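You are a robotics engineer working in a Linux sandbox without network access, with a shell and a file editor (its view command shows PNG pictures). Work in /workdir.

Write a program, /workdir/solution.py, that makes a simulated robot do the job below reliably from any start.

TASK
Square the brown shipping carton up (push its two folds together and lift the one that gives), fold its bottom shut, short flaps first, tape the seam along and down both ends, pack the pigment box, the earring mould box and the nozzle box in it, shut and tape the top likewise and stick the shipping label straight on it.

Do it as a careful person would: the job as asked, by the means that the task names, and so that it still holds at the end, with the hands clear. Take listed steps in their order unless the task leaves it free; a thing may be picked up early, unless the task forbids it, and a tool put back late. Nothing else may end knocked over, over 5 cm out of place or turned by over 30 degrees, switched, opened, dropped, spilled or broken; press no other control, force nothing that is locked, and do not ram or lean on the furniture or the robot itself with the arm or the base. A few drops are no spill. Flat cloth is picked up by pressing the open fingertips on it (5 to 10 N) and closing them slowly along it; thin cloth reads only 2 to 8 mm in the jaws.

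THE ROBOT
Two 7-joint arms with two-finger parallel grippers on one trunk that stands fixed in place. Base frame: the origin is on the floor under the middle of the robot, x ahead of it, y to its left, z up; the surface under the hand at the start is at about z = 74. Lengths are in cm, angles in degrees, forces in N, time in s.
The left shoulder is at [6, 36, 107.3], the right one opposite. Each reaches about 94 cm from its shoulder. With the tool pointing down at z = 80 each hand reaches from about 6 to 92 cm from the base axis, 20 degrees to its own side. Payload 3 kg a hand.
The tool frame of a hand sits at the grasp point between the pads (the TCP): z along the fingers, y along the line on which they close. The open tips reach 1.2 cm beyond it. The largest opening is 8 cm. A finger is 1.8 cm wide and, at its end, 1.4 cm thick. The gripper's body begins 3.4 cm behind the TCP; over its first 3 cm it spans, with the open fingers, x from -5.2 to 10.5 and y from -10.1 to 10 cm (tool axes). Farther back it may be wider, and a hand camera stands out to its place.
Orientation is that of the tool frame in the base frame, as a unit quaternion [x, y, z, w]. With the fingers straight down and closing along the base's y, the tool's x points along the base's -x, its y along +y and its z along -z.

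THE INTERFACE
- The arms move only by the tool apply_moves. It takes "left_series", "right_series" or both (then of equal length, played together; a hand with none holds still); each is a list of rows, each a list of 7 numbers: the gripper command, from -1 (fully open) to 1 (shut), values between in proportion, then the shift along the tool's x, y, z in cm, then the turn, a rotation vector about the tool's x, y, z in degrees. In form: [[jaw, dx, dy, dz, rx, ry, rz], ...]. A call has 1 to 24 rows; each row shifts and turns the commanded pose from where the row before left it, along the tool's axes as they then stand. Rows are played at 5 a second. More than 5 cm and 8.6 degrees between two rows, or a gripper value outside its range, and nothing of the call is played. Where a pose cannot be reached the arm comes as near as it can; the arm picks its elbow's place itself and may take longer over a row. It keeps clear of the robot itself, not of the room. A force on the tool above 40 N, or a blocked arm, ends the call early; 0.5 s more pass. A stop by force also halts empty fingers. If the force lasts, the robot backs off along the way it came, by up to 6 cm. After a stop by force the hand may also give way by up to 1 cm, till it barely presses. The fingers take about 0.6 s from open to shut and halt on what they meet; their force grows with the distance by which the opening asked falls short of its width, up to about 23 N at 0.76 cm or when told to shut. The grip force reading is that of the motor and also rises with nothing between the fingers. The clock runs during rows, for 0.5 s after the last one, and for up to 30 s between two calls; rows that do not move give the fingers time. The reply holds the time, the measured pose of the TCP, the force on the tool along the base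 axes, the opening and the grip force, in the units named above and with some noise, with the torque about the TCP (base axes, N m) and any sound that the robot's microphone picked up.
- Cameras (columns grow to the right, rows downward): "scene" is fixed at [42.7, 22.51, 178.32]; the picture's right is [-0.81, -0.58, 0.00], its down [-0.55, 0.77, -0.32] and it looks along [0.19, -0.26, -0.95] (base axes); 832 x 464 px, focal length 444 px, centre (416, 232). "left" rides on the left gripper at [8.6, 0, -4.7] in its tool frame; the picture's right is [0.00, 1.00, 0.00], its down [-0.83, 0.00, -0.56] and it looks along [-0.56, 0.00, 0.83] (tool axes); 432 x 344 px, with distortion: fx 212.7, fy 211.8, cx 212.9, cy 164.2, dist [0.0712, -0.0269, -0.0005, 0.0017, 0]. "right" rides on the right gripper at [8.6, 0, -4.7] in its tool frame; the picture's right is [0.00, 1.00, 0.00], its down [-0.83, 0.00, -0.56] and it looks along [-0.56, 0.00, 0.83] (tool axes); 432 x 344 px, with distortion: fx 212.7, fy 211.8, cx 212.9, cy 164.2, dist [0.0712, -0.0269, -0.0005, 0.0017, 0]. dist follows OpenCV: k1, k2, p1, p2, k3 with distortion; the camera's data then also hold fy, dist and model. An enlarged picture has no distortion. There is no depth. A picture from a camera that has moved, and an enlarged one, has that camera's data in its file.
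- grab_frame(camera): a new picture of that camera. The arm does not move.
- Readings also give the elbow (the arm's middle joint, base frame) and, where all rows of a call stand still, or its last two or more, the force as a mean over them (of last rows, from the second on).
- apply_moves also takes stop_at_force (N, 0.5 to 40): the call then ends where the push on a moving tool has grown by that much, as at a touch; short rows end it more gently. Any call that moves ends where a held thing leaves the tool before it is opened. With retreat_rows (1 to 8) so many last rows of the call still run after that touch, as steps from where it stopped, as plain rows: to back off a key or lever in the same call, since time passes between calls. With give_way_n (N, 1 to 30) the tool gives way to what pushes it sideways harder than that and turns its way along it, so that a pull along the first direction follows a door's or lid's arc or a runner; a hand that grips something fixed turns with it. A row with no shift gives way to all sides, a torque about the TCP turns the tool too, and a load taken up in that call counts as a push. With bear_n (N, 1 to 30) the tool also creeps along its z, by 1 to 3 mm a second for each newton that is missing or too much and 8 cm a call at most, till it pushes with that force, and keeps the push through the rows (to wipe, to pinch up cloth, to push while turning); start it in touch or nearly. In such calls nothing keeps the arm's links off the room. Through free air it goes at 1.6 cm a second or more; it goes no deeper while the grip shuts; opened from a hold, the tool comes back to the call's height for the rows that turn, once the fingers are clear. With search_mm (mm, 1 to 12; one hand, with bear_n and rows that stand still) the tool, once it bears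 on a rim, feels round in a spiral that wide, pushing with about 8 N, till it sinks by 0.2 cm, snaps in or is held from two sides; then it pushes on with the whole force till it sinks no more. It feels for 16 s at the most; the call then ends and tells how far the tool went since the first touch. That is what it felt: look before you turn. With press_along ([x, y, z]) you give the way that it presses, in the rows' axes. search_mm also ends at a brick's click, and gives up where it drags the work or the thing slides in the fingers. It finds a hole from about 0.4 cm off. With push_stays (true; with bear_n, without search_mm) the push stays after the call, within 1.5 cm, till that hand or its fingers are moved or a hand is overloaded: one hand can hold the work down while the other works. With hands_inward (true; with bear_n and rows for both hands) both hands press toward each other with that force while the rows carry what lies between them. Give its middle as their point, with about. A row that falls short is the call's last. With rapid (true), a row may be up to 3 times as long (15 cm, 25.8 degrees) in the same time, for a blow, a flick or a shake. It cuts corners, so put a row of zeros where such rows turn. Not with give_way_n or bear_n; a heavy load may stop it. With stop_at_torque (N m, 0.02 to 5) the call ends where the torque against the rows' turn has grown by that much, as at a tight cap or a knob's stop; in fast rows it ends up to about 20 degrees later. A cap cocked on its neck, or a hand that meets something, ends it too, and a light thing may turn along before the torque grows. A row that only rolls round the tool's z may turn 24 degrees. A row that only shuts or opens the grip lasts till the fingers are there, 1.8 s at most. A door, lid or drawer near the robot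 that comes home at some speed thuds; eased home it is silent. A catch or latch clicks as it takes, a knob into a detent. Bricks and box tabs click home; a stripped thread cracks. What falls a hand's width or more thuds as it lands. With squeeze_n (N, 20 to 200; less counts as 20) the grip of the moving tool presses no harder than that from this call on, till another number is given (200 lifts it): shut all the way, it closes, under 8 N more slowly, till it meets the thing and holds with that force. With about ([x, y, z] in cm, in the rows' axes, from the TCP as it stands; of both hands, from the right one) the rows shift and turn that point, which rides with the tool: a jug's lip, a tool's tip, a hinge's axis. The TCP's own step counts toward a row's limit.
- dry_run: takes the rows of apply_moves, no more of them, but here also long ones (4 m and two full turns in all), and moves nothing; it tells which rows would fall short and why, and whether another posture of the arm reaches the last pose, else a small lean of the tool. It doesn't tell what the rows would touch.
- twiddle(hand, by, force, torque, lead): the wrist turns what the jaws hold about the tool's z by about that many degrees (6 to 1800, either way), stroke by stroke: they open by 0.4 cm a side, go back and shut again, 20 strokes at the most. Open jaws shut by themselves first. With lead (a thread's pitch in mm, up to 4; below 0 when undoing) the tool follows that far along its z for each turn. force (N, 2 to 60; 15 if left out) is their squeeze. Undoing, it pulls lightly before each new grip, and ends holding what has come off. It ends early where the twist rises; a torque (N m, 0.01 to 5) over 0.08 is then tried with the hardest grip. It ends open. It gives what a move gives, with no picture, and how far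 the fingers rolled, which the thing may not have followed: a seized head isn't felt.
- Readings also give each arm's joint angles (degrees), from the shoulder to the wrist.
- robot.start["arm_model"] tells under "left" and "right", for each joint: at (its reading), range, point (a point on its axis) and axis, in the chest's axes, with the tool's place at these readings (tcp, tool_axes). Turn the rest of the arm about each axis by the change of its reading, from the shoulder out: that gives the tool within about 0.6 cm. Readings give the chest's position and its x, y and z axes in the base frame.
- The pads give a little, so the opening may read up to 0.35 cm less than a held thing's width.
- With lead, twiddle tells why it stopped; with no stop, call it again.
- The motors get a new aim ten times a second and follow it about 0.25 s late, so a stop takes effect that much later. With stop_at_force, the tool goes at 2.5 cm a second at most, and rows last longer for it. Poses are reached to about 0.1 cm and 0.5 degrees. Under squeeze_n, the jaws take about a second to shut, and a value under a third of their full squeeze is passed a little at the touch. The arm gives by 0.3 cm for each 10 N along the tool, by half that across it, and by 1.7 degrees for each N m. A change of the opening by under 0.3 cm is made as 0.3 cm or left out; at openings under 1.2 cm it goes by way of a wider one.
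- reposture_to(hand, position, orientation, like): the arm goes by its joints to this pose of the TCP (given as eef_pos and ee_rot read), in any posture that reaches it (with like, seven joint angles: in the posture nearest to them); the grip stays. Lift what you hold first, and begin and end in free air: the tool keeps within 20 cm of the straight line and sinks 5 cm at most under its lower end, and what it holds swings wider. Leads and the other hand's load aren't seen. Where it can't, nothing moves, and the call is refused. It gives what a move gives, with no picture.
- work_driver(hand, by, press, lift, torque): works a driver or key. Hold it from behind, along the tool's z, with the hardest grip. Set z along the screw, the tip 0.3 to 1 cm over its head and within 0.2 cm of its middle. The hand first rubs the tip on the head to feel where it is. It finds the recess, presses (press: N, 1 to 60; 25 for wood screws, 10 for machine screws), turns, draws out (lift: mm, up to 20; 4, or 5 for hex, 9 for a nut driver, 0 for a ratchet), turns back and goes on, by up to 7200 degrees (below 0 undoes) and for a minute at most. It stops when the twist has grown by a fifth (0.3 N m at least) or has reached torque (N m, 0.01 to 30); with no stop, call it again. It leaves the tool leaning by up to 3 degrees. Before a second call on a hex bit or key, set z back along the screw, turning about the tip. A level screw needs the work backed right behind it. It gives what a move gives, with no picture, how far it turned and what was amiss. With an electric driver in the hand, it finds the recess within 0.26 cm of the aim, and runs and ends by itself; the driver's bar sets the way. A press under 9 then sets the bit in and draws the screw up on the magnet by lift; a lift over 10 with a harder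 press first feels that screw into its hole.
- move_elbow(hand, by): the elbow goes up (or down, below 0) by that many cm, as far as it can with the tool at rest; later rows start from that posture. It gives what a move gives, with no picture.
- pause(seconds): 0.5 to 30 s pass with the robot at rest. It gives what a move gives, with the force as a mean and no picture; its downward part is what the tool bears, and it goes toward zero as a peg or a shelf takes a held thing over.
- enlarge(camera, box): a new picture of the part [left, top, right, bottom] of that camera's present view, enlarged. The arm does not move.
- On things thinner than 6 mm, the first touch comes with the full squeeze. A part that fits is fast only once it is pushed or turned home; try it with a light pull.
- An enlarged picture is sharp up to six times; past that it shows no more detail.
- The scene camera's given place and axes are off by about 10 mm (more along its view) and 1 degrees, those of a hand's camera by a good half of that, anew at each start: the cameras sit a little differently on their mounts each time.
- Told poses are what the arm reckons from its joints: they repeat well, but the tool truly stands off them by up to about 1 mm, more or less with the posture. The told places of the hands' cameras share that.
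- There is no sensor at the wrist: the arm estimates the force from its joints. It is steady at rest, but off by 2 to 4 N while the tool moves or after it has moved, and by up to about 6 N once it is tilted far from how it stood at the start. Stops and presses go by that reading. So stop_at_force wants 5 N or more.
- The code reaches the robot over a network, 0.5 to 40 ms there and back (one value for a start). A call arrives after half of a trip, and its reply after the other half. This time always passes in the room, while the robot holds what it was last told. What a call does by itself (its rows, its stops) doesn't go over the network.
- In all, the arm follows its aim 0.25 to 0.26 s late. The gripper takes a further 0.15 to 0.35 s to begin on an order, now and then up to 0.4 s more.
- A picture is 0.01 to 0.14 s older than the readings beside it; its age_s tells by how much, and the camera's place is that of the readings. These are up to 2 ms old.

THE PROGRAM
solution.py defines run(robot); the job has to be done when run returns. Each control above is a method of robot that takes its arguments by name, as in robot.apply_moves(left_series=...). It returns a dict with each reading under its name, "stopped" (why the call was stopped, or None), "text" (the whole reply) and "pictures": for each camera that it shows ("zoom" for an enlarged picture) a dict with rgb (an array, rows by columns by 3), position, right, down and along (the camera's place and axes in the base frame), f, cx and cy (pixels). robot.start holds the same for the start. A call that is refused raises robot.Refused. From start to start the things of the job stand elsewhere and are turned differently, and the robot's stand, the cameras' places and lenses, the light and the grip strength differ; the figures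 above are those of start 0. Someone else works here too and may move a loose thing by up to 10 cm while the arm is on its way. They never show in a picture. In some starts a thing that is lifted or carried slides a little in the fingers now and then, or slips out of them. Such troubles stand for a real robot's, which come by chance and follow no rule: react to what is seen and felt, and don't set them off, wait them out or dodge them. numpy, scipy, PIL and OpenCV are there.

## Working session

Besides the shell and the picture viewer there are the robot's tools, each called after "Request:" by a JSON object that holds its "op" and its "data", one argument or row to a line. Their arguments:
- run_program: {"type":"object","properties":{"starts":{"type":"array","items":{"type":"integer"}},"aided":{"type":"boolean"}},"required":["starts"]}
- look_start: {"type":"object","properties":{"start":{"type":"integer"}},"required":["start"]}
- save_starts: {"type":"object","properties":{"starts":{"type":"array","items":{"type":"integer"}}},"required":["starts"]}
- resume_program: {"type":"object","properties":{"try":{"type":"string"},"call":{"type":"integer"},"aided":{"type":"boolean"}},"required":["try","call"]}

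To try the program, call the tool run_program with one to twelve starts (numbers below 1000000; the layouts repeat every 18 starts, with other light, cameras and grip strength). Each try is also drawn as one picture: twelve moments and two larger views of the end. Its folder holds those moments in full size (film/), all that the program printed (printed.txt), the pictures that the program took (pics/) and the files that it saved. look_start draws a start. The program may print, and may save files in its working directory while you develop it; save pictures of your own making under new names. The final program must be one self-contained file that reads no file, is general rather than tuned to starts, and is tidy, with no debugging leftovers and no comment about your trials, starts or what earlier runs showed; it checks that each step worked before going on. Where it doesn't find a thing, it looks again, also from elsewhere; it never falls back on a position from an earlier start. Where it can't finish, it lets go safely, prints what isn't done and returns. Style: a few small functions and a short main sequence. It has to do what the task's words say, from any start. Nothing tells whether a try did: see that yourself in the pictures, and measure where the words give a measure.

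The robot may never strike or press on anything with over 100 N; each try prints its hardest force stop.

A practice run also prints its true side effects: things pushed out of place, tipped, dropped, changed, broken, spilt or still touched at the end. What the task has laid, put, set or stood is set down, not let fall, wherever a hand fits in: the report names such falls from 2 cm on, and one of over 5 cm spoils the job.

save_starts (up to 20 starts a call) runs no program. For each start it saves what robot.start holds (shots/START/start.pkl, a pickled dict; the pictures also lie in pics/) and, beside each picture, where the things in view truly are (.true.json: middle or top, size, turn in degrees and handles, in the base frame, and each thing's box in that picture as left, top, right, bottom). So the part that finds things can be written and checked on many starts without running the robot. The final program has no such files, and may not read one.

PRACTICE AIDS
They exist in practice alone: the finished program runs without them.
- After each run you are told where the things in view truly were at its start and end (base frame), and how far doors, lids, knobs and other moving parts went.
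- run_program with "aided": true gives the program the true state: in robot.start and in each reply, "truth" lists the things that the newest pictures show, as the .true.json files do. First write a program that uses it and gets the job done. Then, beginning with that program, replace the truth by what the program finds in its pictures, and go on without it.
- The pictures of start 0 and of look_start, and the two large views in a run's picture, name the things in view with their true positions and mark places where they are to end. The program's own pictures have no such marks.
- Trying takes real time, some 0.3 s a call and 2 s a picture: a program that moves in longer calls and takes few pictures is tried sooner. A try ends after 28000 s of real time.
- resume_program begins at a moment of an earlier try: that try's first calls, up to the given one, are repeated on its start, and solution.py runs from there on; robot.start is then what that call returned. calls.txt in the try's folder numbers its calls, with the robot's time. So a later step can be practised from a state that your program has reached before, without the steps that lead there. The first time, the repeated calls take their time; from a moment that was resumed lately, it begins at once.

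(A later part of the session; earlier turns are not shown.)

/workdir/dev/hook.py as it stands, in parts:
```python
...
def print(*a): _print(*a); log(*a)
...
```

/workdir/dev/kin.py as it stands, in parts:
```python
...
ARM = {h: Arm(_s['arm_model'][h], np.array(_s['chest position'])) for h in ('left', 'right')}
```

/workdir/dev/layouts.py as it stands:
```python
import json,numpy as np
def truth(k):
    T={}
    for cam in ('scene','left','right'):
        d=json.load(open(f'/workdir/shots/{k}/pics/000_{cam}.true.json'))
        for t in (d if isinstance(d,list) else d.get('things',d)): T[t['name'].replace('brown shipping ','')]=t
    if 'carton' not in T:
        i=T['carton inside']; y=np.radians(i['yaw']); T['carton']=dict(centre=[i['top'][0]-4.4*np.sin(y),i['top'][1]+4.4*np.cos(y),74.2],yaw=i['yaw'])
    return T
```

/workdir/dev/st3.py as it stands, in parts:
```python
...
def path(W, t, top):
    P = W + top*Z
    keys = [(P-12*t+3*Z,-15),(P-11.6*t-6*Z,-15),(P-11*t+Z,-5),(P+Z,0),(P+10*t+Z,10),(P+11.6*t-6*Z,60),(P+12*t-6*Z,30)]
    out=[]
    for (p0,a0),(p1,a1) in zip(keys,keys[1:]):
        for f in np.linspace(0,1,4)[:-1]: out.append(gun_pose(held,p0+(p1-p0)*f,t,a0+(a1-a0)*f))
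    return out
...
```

View /workdir/runs/083_start1/film.png

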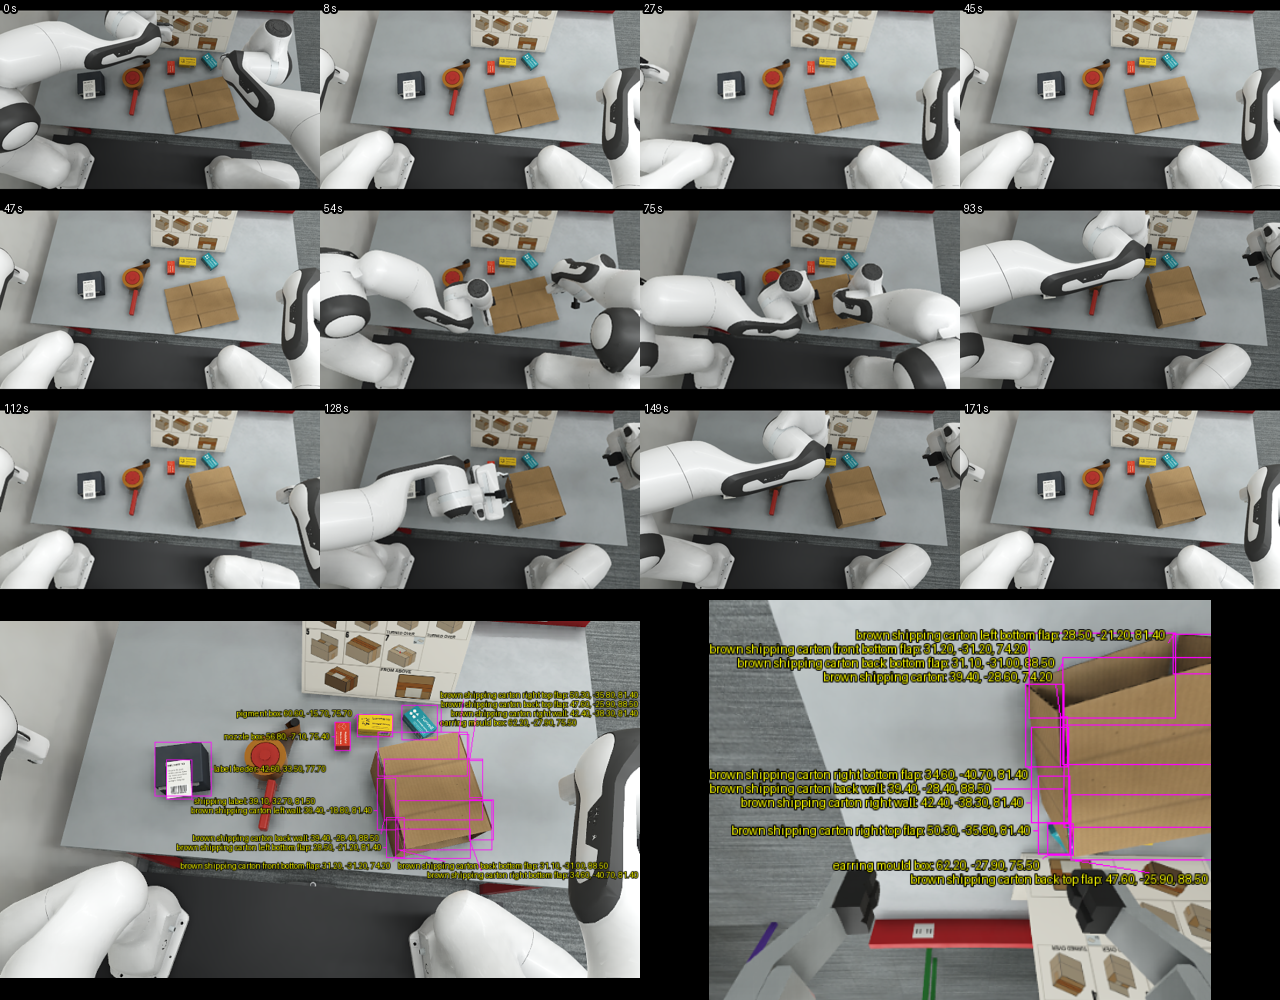

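View /workdir/runs/083_start3/film.png

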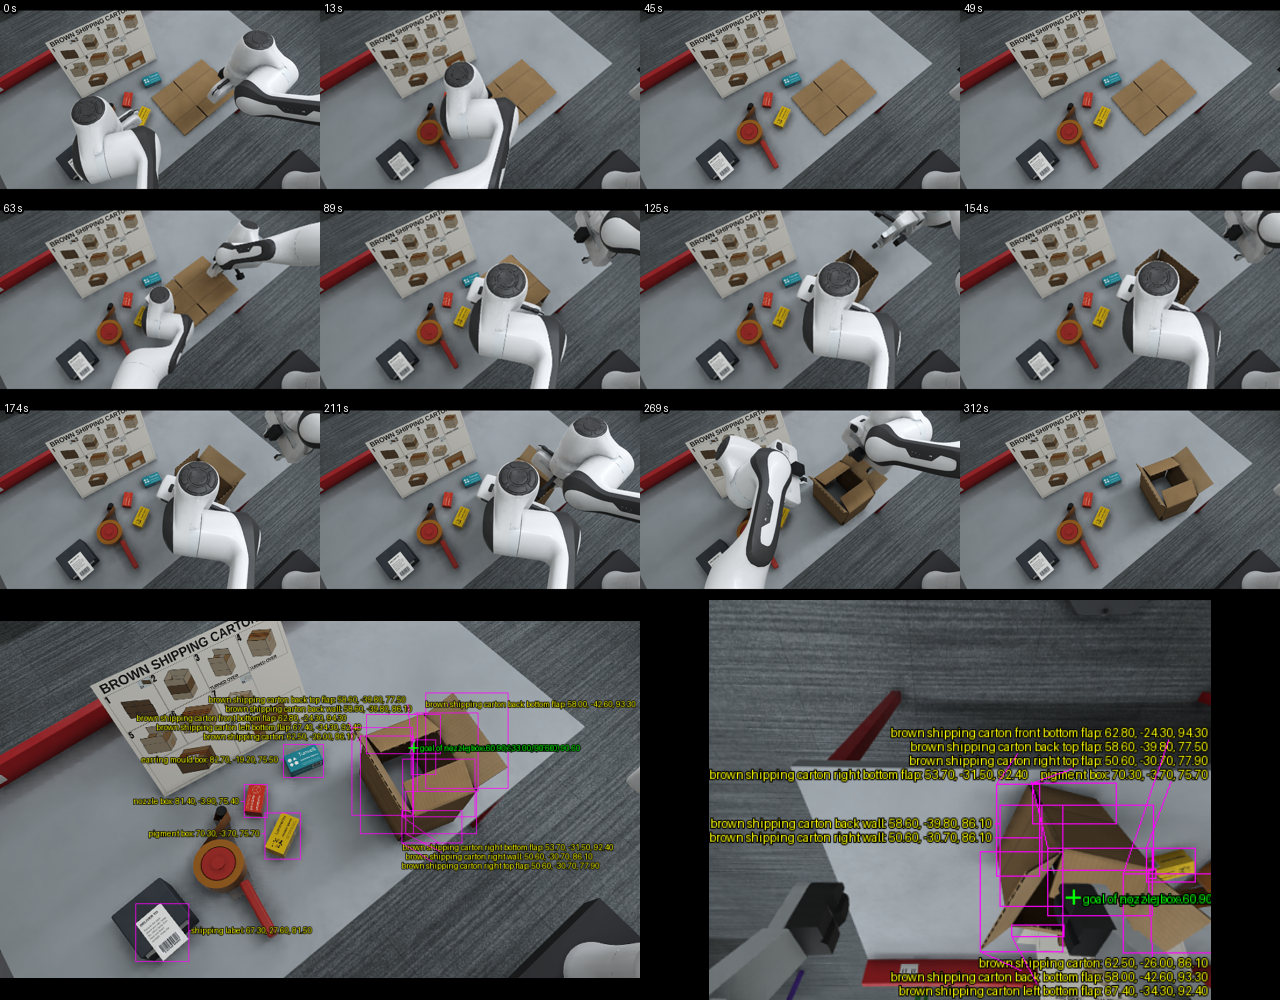

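```bash
cd /workdir; echo ------; cat dev/kin.py; echo ------; cat dev/fake.py
```

```text
------
import pickle, numpy as np
from scipy.spatial.transform import Rotation as Rot
_s = pickle.load(open('/workdir/shots/0/start.pkl', 'rb'))
class Arm:
    def __init__(s, model, chest):
        s.at = np.array(model['at']); s.lim = np.array(model['range']); s.pt = np.array(model['point']) + chest
        s.ax = np.array(model['axis']); s.ax /= np.linalg.norm(s.ax, axis=1)[:, None]
        s.tcp = np.array(model['tcp']) + chest; s.R = Rot.from_matrix(np.array(model['tool_axes']).T).as_matrix()
        s.K = [np.array([[0, -a[2], a[1]], [a[2], 0, -a[0]], [-a[1], a[0], 0]]) for a in s.ax]; s.K2 = [k @ k for k in s.K]
    def fk(s, q):
        R, t = np.eye(3), np.zeros(3); pts, axs = [], []
        for i, d in enumerate(np.radians(q - s.at)):
            pts.append(R @ s.pt[i] + t); axs.append(R @ s.ax[i])
            Q = np.eye(3) + np.sin(d) * s.K[i] + (1 - np.cos(d)) * s.K2[i]
            t = t + R @ (s.pt[i] - Q @ s.pt[i]); R = R @ Q
        return R @ s.tcp + t, R @ s.R, np.array(pts), np.array(axs)
    def ik(s, p, R, q, iters=60, centre=0.05):
        q = np.array(q, float); mid = s.lim.mean(1); half = (s.lim[:, 1] - s.lim[:, 0]) / 2
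        for it in range(iters):
            a, A, pts, axs = s.fk(q)
            e = np.r_[(p - a) / 30, Rot.from_matrix(R @ A.T).as_rotvec()]
            if np.linalg.norm(e) < 1e-3 and it > 3: break
            J = np.vstack([np.cross(axs, a - pts).T / 30, axs.T])
            Ji = J.T @ np.linalg.inv(J @ J.T + 1e-3 * np.eye(6))
            n = (q - mid) / half
            dq = Ji @ e + (np.eye(7) - Ji @ J) @ (-centre * n ** 5 * 4)
            q = np.clip(q + np.degrees(dq * min(1, 0.4 / np.abs(dq).max())), s.lim[:, 0] + 1, s.lim[:, 1] - 1)
        return q, np.linalg.norm(e)
    def margin(s, q): return np.minimum(q - s.lim[:, 0], s.lim[:, 1] - q).min()
ARM = {h: Arm(_s['arm_model'][h], np.array(_s['chest position'])) for h in ('left', 'right')}
------
"""kinematic stand-in: python3 fake.py [layouts...] runs ../solution.py's run() and reports reach/margins per tag"""
import sys, pickle, numpy as np, io, contextlib
from scipy.spatial.transform import Rotation as Rot
from kin import ARM
from layouts import truth
def seg_dist(a, b, c, d):
    s = np.linspace(0, 1, 9)[:, None]; P = a + (b - a) * s; e = d - c
    t = np.clip((P - c) @ e / max(e @ e, 1e-9), 0, 1)[:, None]; return np.linalg.norm(P - c - t * e, axis=1).min()
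def caps(h, q):
    p, R, pts, ax = ARM[h].fk(q); w = p - 20.7 * R[:, 2]
    return [(pts[1], pts[3], 7), (pts[3], pts[5], 6.5), (pts[5], w, 6), (w - 6 * R[:, 2], p - 12 * R[:, 2], 5), (p + R @ [0, -8, -6.5], p + R @ [0, 8, -6.5], 3), (p + R @ [-3.5, 0, -6.5], p + R @ [9, 0, -7], 2), (p - 3 * R[:, 2], p, 1.5)]
def clearance(q):
    A, B = caps('left', q['left']), caps('right', q['right'])
    return min(seg_dist(a, b, c, d) - r - s for a, b, r in A for c, d, s in B)
def trunk(h, q):
    return min(seg_dist(a, b, np.array([0, 0, 60.]), np.array([0, 0, 112.])) - r - 11 for a, b, r in caps(h, q)[1:])
def floor(h, q):
    return min(min(a[2], b[2]) - r for a, b, r in caps(h, q)[:4]) - 74
class Fake:
    class Refused(Exception): pass
    fake = True
    def __init__(s, k):
        st = pickle.load(open(f'/workdir/shots/{k}/start.pkl', 'rb')); s.model = st['arm_model']
        s.q = {h: np.array(st[h + '_joint angles']) for h in ARM}; s.aim = {h: ARM[h].fk(s.q[h])[:2] for h in ARM}; s.jaw = {h: -1 for h in ARM}
        s.T = [dict(t, name=n) for n, t in truth(k).items()]; s.start = dict(st, **s.reply()); s.log = {}; s.tag = 'start'; s.rows = 0
    def reply(s):
        r = dict(text='', stopped=None, time_s=0, truth=s.T, pictures={})
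        for h in ARM:
            p, R = s.aim[h]; r.update({h + '_eef_pos': p, h + '_ee_rot': Rot.from_matrix(R).as_quat(), h + '_ft_force': np.zeros(3), h + '_wrist_torque': np.zeros(3), h + '_finger_gap': 4 * (1 - s.jaw[h]), h + '_joint angles': s.q[h]})
        return r
    def note(s, h, e):
        L = s.log.setdefault(s.tag, dict(err=0, m=99, j='', cl=99, tr=99, fl=99)); lim = ARM[h].lim; q = s.q[h]; m = np.minimum(q - lim[:, 0], lim[:, 1] - q)
        L['err'] = max(L['err'], e * 30); L['cl'] = min(L['cl'], clearance(s.q)); L['tr'] = min(L['tr'], trunk(h, q)); L['fl'] = min(L['fl'], floor(h, q))
        if m.min() < L['m']: L['m'] = m.min(); L['j'] = f'{h[0]}{m.argmin() + 1}={q[m.argmin()]:.0f}'
        L['q' + h[0]] = q.round()
    def apply_moves(s, left_series=None, right_series=None, **kw):
        ser = {h: v for h, v in (('left', left_series), ('right', right_series)) if v is not None}
        for i in range(len(next(iter(ser.values())))):
            s.rows += 1
            for h, rows in ser.items():
                r = rows[i]; p, R = s.aim[h]; s.jaw[h] = r[0]
                assert np.linalg.norm(r[1:4]) < 5.01 and np.linalg.norm(r[4:]) < 8.61, r
                if np.abs(r[1:]).max() < 1e-6: continue
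                s.aim[h] = p + R @ r[1:4], R @ Rot.from_rotvec(r[4:], degrees=True).as_matrix()
                s.q[h], e = ARM[h].ik(*s.aim[h], s.q[h], iters=15); s.note(h, e)
        return s.reply()
    def reposture_to(s, hand, position, orientation, like=None):
        s.aim[hand] = np.array(position), Rot.from_quat(orientation).as_matrix()
        s.q[hand], e = ARM[hand].ik(*s.aim[hand], s.q[hand] if like is None else like, iters=200); s.note(hand, e); return s.reply()
    def grab_frame(s, camera): return dict(pictures={camera: None})
    def enlarge(s, camera, box): return dict(pictures={'zoom': None})
    def pause(s, seconds): return s.reply()
def one(k):
    ns = {}; exec(open('/workdir/solution.py').read(), ns); f = Fake(k)
    with contextlib.redirect_stdout(io.StringIO()): ns['run'](f)
    return f.log, f.rows
if __name__ == '__main__':
    from multiprocessing import Pool
    ks = [int(a) for a in sys.argv[1:]] or range(18); res = Pool().map(one, ks)
    for tag in res[0][0]:
        Ls = [(k, r[0][tag]) for k, r in zip(ks, res) if tag in r[0]]
        w = lambda key, f=min: f(Ls, key=lambda a: a[1][key])
        print(f"{tag:14s} err", ' '.join(f"{k}:{L['err']:.1f}" for k, L in Ls if L['err'] > .2) or '-', '| margin', ' '.join(f"{k}:{L['j']}" for k, L in Ls if L['m'] < 8) or f"{w('m')[1]['m']:.0f}",
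              *[f"| {key} {w(key)[1][key]:.0f}@{w(key)[0]}" for key in ('cl', 'tr', 'fl')], *([Ls[0][1].get('ql', ''), Ls[0][1].get('qr', '')] if len(ks) == 1 else []))
    print('rows', res[0][1])
```

```bash
cd /workdir && cat dev/tp.py dev/tw.py dev/lays.py; tail -12 runs/083_start1/joints.txt
```

```text
# offline planning check with true places
import sys, time; sys.path.insert(0, "/workdir")
import solution as S; from solution import *
from layouts import truth
class R: start = {f'{h}_{k}': v for h in HANDS for k, v in (('ee_rot', [0, 1, 0, 0]), ('eef_pos', [0, 0, 0]), ('finger_gap', 8))}
_c = S.choose; last = {}
def ch(options, room, enough=1.0):
    o = _c(options, room, enough); last['room'] = room(o); return o
S.choose = ch
def bench_for(k):
    T = truth(k); b = Bench(R)
    for th, n in [(b.carton, 'carton'), (b.gun, 'red tape gun'), (b.feeder, 'label feeder')] + [(x, x.name) for x in b.boxes]:
        t = T.get(n) or T['shipping label']; th.place[:3] = *t['centre'][:2], t['yaw']
    b.first_middle = b.carton.at + 7 * b.carton.axes[0]; return b
if __name__ == '__main__':
  for k in range(18):
    b = bench_for(k); c = b.carton; along = c.axes[0]; cloud = b.obstacles(); t0 = time.time()
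    room = lambda s: margin(cloud, **both([clamp(c.at + s * along + 9.5 * Z, along, LONG / 2 + 1.5, TIPPING[0])] + [folds(c, a, s) for a in (50, 65, 100)]))
    s = ch((12, 10, 8, 6, 4, 2, 0), room); out = '%2d shift %2d %4.1f first %4.1f' % (k, s, last['room'], margin(cloud, **both([folds(c, 2, 0, 1.9)])))
    W = work_place(b); out += ' W %s %4.1f |' % (np.round(W).astype(int), last['room'])
    c.parts = carton_on_bottom; c.place = np.array([*W, 90, -53, 0, -53, 0])
    for box in list(b.boxes):
        p, h, g = plan_pick(b, box); out += ' %s %s lean %2.0f/%2.0f %4.1f |' % (np.round(p[:2] - c.place[:2]).astype(int), h[0], np.degrees(np.arcsin(-g.axes[2, 0])), np.degrees(np.arcsin(abs(g.axes[2, 1]))), last['room']); c.place[:3] = p; b.boxes.remove(box)
    print(out, np.round(work_place(b)).astype(int), '%.0fs' % (time.time() - t0))
import sys; sys.path.insert(0,'/workdir')
from solution import *
def body(pose):
    P=[]
    def box(lo,hi):
        g=np.stack(np.meshgrid(*[np.linspace(a,b,max(2,int((b-a)/0.6)+1)) for a,b in zip(lo,hi)]),-1).reshape(-1,3); P.append(g)
    box((-2.3,-10.1,-10.5),(2.3,10.1,-3.4)); box((-5.2,-1.8,-8.1),(-2.9,1.8,-4.7)); box((7.2,-1.8,-8.7),(10.8,1.8,-5.1)); box((2,-1.5,-10),(7.2,1.5,-8))
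    for s in (1,-1):
        a,b=sorted((s*pose.gap/2,s*(pose.gap/2+1.6))); box((-.9,a,-3.4),(.9,b,1.2))
    for z in np.arange(-26,-10,1.): P.append(np.array([[4.6*cos(a),4.6*sin(a),z] for a in range(0,360,10)]))
    return pose.at+np.vstack(P)@pose.axes.T
def gap(l,r):
    d=cKDTree(body(l)).query(body(r))[0].min()
    a,ra,_=arm_spheres('left',l); b,rb,st=arm_spheres('right',r)
    D=np.linalg.norm(a[:,None]-b[None],axis=2)-ra[:,None]-rb[None]
    return d,min(D[-5:].min(),D[:,-5:].min()),st
for place in ([59,-16,21],[60,-19,13],[62,-34,0],[57,2,35],[66,-8,20]):
  carton=Thing('c','card',carton_on_bottom,[*place,90,90,90,90,90])
  for yawed,lean in ((45,20),(45,28),(30,28),(60,20),(60,28)):
    out=[]
    for way,swing in [(1,0),(1,15),(1,-15),(1,-30),(1,30),(-1,55)]:
        w=[]
        for roll in (0,180):
            l=label_hand(label_spot(carton,way,-3.2,1.7),way*carton.axes[0],50,0,swing,roll)
            ax=leaning(heading(place[2]-90+yawed*way),lean)
            sg=-np.sign(ax[:,1]@carton.axes[0])*way
            r=touching(label_spot(carton,way,3.5,-.2),ax,8,TIP+.9*X+4.7*sg*Y)
            w.append(gap(l,r))
        out.append('%4.1f/%4.1f %4.1f'%(w[0][0],w[1][0],min(w[0][1],w[1][1])))
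    print(place,yawed,lean,' | '.join(out),'st %.0f'%w[0][2])
LAYS = [([59.3, -1.7, 74.0], -77, [63.8, 21.2, 76.9], 4, 12.0), ([35.8, -17.2, 74.0], -73, [44.1, 11.6, 76.9], -4, 9.9), ([53.4, -7.5, 74.0], -101, [60.6, 17.7, 76.9], -5, 8.9), ([64.0, -23.5, 74.0], -89, [68.9, 10.8, 76.9], -7, 0.8), ([58.5, -15.3, 74.0], -77, [68.0, 17.7, 76.9], -4, 5.0), ([61.3, -16.0, 74.0], -76, [73.7, 10.9, 76.9], -7, 11.9), ([67.1, -24.5, 74.0], -100, [79.6, 5.0, 76.9], 4, 3.8), ([57.5, -6.6, 74.0], -101, [60.4, 18.7, 76.9], 1, 9.6), ([55.5, -12.9, 74.0], -75, [61.5, 11.3, 76.9], 4, 12.0), ([57.6, -15.4, 74.0], -102, [63.4, 14.9, 76.9], 0, 4.2), ([52.1, -30.2, 74.0], -55, [56.9, 11.0, 76.9], -2, 4.0), ([57.2, -11.0, 74.0], -97, [61.5, 15.8, 76.9], 8, 7.9), ([52.0, -11.1, 74.0], -86, [60.5, 14.8, 76.9], -8, 9.8), ([54.6, -20.7, 74.0], -66, [63.6, 12.7, 76.9], -2, 8.1), ([63.2, -21.3, 74.0], -108, [69.0, 6.6, 76.9], 11, 6.7), ([53.9, -3.2, 74.0], -112, [65.0, 18.4, 76.9], -4, 10.8), ([59.6, -19.7, 74.0], -96, [65.5, 7.1, 76.9], 3, 7.7), ([44.0, 2.7, 74.0], -83, [59.4, 26.0, 76.9], -5, 12.0)]

def dry(b, **ways):
    args = {}
    for h, w in ways.items():
        p, R = b.aim[h]; rows = []
        for q, Q in w:
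            rows.append([-1.0, *map(float, R.T @ (q - p)), *map(float, Rot.from_matrix(R.T @ Q).as_rotvec(degrees=True))]); p, R = q, Q
        args[h + '_series'] = rows
    return b.r.dry_run(**args)
def clamp(h, mid, n, half, al, d):
    sg = 1 if h == 'left' else -1; f = np.cross(Z, n); D = np.cos(np.radians(d)) * f - np.sin(np.radians(d)) * Z
    z = np.cos(np.radians(al)) * sg * n + np.sin(np.radians(al)) * D
    R = frame(z, x=-sg * n); return mid - sg * half * n - R @ [-.9, 0, 1.2], R
78 travel:240 14 2 33 112 9 59 -58 | 0 -25 -20 137 0 72 -120 |
79 reposture:246 14 2 33 112 9 59 -58 | 0 -25 -20 137 0 72 -120 |
80 reposture:246 14 2 33 112 9 59 -58 | 45 -47 -55 135 -26 79 -95 |
84 reposture:246 39 -6 19 140 163 34 -11 | 45 -47 -55 135 -26 79 -95 |
85 reposture:246 39 -6 19 140 163 34 -11 | -2 9 -35 124 47 117 4 |
86 face_each_other:704 -34 -21 93 141 163 46 5 | -2 16 -34 127 48 112 -3 |
87 <lambda>:1177 -25 -20 84 145 162 46 5 | -4 18 -34 123 48 114 -3 |
88 rise:235 -10 -25 69 143 156 40 14 | -3 9 -35 123 47 118 4 |
89 travel:240 -29 -46 -2 157 -1 68 -30 | -8 -49 -20 157 -16 70 -16 |
90 reposture:246 -30 -45 -1 157 0 68 -31 | -8 -49 -20 157 -16 70 -16 |
91 reposture:246 -30 -45 -1 157 0 68 -31 | -31 -46 0 157 0 68 -31 |
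92 <lambda>:1177 -30 -46 -1 154 0 71 -30 | -31 -46 0 155 0 71 -31 |
```

```bash
cd /workdir && nproc && cat dev/layouts.py && python3 -c "
import sys; sys.path.insert(0,'dev')
from kin import *
print(ARM['left'].lim.tolist(), ARM['right'].lim.tolist()); print(ARM['left'].pt, ARM['left'].ax, ARM['left'].at)
from layouts import truth
import numpy as np
for k in range(18):
    T=truth(k); print(k, *[(n[:4], np.round(T[n]['centre'][:2]).astype(int).tolist(), round(T[n]['yaw'])) for n in ('carton','red tape gun','label feeder','pigment box','earring mould box','nozzle box','leaflet') if n in T])
"; sed -n 1,200p runs/083_start0/joints.txt | awk 'NR%6==0' | head -40
```

```text
2
import json,numpy as np
def truth(k):
    T={}
    for cam in ('scene','left','right'):
        d=json.load(open(f'/workdir/shots/{k}/pics/000_{cam}.true.json'))
        for t in (d if isinstance(d,list) else d.get('things',d)): T[t['name'].replace('brown shipping ','')]=t
    if 'carton' not in T:
        i=T['carton inside']; y=np.radians(i['yaw']); T['carton']=dict(centre=[i['top'][0]-4.4*np.sin(y),i['top'][1]+4.4*np.cos(y),74.2],yaw=i['yaw'])
    return T
[[-164.0, 164.0], [-99.0, 99.0], [-164.0, 164.0], [6.0, 174.0], [-164.0, 164.0], [-33.0, 179.0], [-209.0, 119.0]] [[-164.0, 164.0], [-99.0, 99.0], [-164.0, 164.0], [6.0, 174.0], [-164.0, 164.0], [-33.0, 179.0], [-209.0, 119.0]]
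[[  5.98  36.   107.29]
 [  5.98  36.   107.29]
 [ -1.03  37.68 138.06]
 [  6.51  34.92 139.93]
 [ 40.74  23.03 124.77]
 [ 40.74  23.03 124.77]
 [ 49.06  20.2  114.05]] [[ 0.00000000e+00  0.00000000e+00 -1.00000000e+00]
 [ 2.33206530e-01  9.72427228e-01  0.00000000e+00]
 [ 2.21903683e-01 -5.32008829e-02 -9.73616157e-01]
 [ 3.38207403e-01  9.40720593e-01  2.57005626e-02]
 [-7.77346837e-01  2.63915901e-01  5.71034406e-01]
 [ 3.21502916e-01  9.46908588e-01  0.00000000e+00]
 [ 1.69999733e-03 -4.99999215e-04  9.99998430e-01]] [ 13.48 -13.19   6.46 137.94   1.79  55.28  18.69]
0 ('cart', [59, -2], -77) ('red ', [64, 21], 4) ('labe', [70, 39], -118) ('pigm', [82, -18], 136) ('earr', [80, -34], -104) ('nozz', [77, 1], -175)
1 ('cart', [36, -17], -73) ('red ', [44, 12], -4) ('labe', [43, 34], -78) ('pigm', [61, -16], -90) ('earr', [62, -28], -140) ('nozz', [57, -7], -175) ('leaf', [79, -16], -91)
2 ('cart', [53, -8], -101) ('red ', [61, 18], -5) ('labe', [61, 35], -102) ('pigm', [74, -24], 79) ('earr', [62, -43], 155) ('nozz', [73, -9], 115)
3 ('cart', [64, -24], -89) ('red ', [69, 11], -7) ('labe', [71, 28], -86) ('pigm', [70, -4], -62) ('earr', [83, -19], -104) ('nozz', [81, -4], 135)
4 ('cart', [58, -15], -77) ('red ', [68, 18], -4) ('labe', [70, 40], -64) ('pigm', [83, -12], 79) ('earr', [85, -32], -9) ('nozz', [79, -2], -169)
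5 ('cart', [61, -16], -76) ('red ', [74, 11], -7) ('labe', [72, 29], -77) ('pigm', [81, -18], 82) ('earr', [82, -32], -84) ('nozz', [86, -9], -23)
6 ('cart', [67, -24], -100) ('red ', [80, 5], 4) ('labe', [77, 27], -77) ('pigm', [93, -17], 113) ('earr', [83, -48], 158) ('nozz', [89, -31], 94)
7 ('cart', [58, -7], -101) ('red ', [60, 19], 1) ('labe', [56, 40], -53) ('pigm', [76, -23], -108) ('earr', [78, 4], 92) ('nozz', [71, 7], 94)
8 ('cart', [56, -13], -75) ('red ', [62, 11], 4) ('labe', [58, 30], -58) ('pigm', [78, -14], 167) ('earr', [79, -26], 27) ('nozz', [77, -5], 70)
9 ('cart', [58, -15], -102) ('red ', [63, 15], 0) ('labe', [53, 32], -83) ('pigm', [77, -18], 151) ('earr', [81, -6], -179) ('nozz', [68, 1], 156)
10 ('cart', [52, -30], -55) ('red ', [57, 11], -2) ('labe', [62, 27], -94) ('pigm', [59, -9], 148) ('earr', [75, -19], 60) ('nozz', [72, -4], 155)
11 ('cart', [57, -11], -97) ('red ', [62, 16], 8) ('labe', [70, 35], -117) ('pigm', [77, -22], -69) ('earr', [76, -34], -130) ('nozz', [79, -3], -31)
12 ('cart', [52, -11], -86) ('red ', [60, 15], -8) ('labe', [63, 32], -102) ('pigm', [78, -12], 134) ('earr', [72, -26], 59) ('nozz', [76, 0], 14)
13 ('cart', [55, -21], -66) ('red ', [64, 13], -2) ('labe', [64, 29], -71) ('pigm', [79, -19], -82) ('earr', [79, -44], -103) ('nozz', [68, -1], -71)
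14 ('cart', [63, -21], -108) ('red ', [69, 7], 11) ('pigm', [83, -34], 45) ('earr', [78, -49], 125) ('nozz', [86, -12], -35)
15 ('cart', [54, -3], -112) ('red ', [65, 18], -4) ('labe', [55, 39], -87) ('pigm', [74, -8], 24) ('earr', [70, -24], -65) ('nozz', [75, 4], -57)
16 ('cart', [60, -20], -96) ('red ', [66, 7], 3) ('labe', [72, 29], -52) ('pigm', [82, -12], -19) ('earr', [80, -43], -178) ('nozz', [78, -31], 72)
17 ('cart', [44, 3], -83) ('red ', [59, 26], -5) ('labe', [52, 42], -94) ('pigm', [69, -4], -138) ('earr', [68, -20], 143) ('nozz', [64, 10], 170) ('leaf', [88, -3], -85)
9 rise:235 7 16 26 98 -9 67 -62 | -31 -46 0 157 0 68 -31 |
17 reposture:246 -31 -46 0 157 0 68 -31 | -31 -46 0 157 0 68 -31 |
26 rise:235 -31 -46 0 157 0 68 -31 | -25 1 44 117 -3 62 -67 |
41 square_up:681 12 37 13 120 -10 19 -44 | -7 35 17 115 9 32 -13 |
48 square_up:687 -5 14 32 126 4 33 -54 | 2 20 11 117 -6 42 5 |
57 reposture:246 0 5 24 129 112 51 15 | 1 26 -18 101 73 104 22 |
66 flip:717 0 51 25 99 88 65 95 | 0 46 -16 105 80 105 91 |
75 travel:240 11 -4 23 120 9 54 -36 | 30 16 -13 101 3 62 -74 |
84 travel:240 11 -4 23 120 9 54 -36 | 33 -25 -32 136 -3 60 -62 |
97 spread_long_flaps:805 24 24 19 104 -3 41 -25 | 27 11 -18 118 19 54 -113 |
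109 fold_short_flap:824 16 -4 18 120 8 54 -36 | 26 24 -7 95 3 60 86 |
116 reposture:246 16 -4 18 120 8 54 -35 | 26 -23 -26 136 0 60 -65 |
129 fold_short_flap:828 16 -4 18 120 8 54 -36 | 7 3 12 130 -1 45 88 |
141 fold_long_flaps:856 14 27 14 110 56 46 -117 | 30 5 -18 115 13 60 -106 |
148 fold_long_flaps:864 -3 23 35 107 42 47 -102 | 13 18 -21 108 47 88 -137 |
157 reposture:246 -30 -45 0 157 0 68 -31 | -13 -48 -16 157 -12 69 -20 |
165 grip:228 -30 -45 0 157 0 68 -31 | 23 65 34 73 -61 46 75 |
175 lay_tape:953 -18 10 64 117 -18 44 23 | -45 58 70 92 22 60 68 |
181 lay_tape:963 12 40 43 97 -45 44 43 | -62 50 82 110 27 57 67 |
187 lay_tape:969 -13 48 57 109 -42 23 -15 | -144 39 132 171 61 62 -8 |
193 lay_tape:976 -14 48 58 109 -43 23 -14 | -141 46 135 165 52 62 29 |
199 lay_gun_down:912 -31 -46 0 157 0 68 -31 | -107 -65 146 76 28 34 33 |
208 travel:240 -20 -46 -10 157 -7 68 -24 | -13 -47 -15 157 -12 70 -20 |
218 flip:714 8 37 24 116 118 48 -162 | 3 42 -16 105 71 97 -152 |
224 flip:719 -26 19 62 124 106 36 36 | 12 24 -30 107 69 108 41 |
236 spread_long_flaps:802 26 33 17 100 -3 38 -35 | 31 14 -19 127 25 42 -107 |
243 reposture:246 16 -4 19 120 8 54 -37 | 22 -23 -24 137 0 60 -68 |
257 grip:228 -30 -46 0 157 0 68 -31 | -77 -12 101 145 21 34 85 |
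263 reposture:246 22 9 23 105 0 56 -23 | 18 -21 -33 132 0 63 -81 |
273 grip:228 -31 -46 0 157 0 68 -31 | 31 58 -18 78 -13 33 77 |
282 grip:228 -31 -46 0 157 0 68 -31 | 12 18 -4 137 3 23 -182 |
292 travel:240 -17 -46 -12 157 -9 68 -23 | -11 -48 -18 157 -14 70 -18 |
301 grip:228 -31 -46 0 157 0 68 -31 | 15 66 -11 57 -12 66 118 |
```

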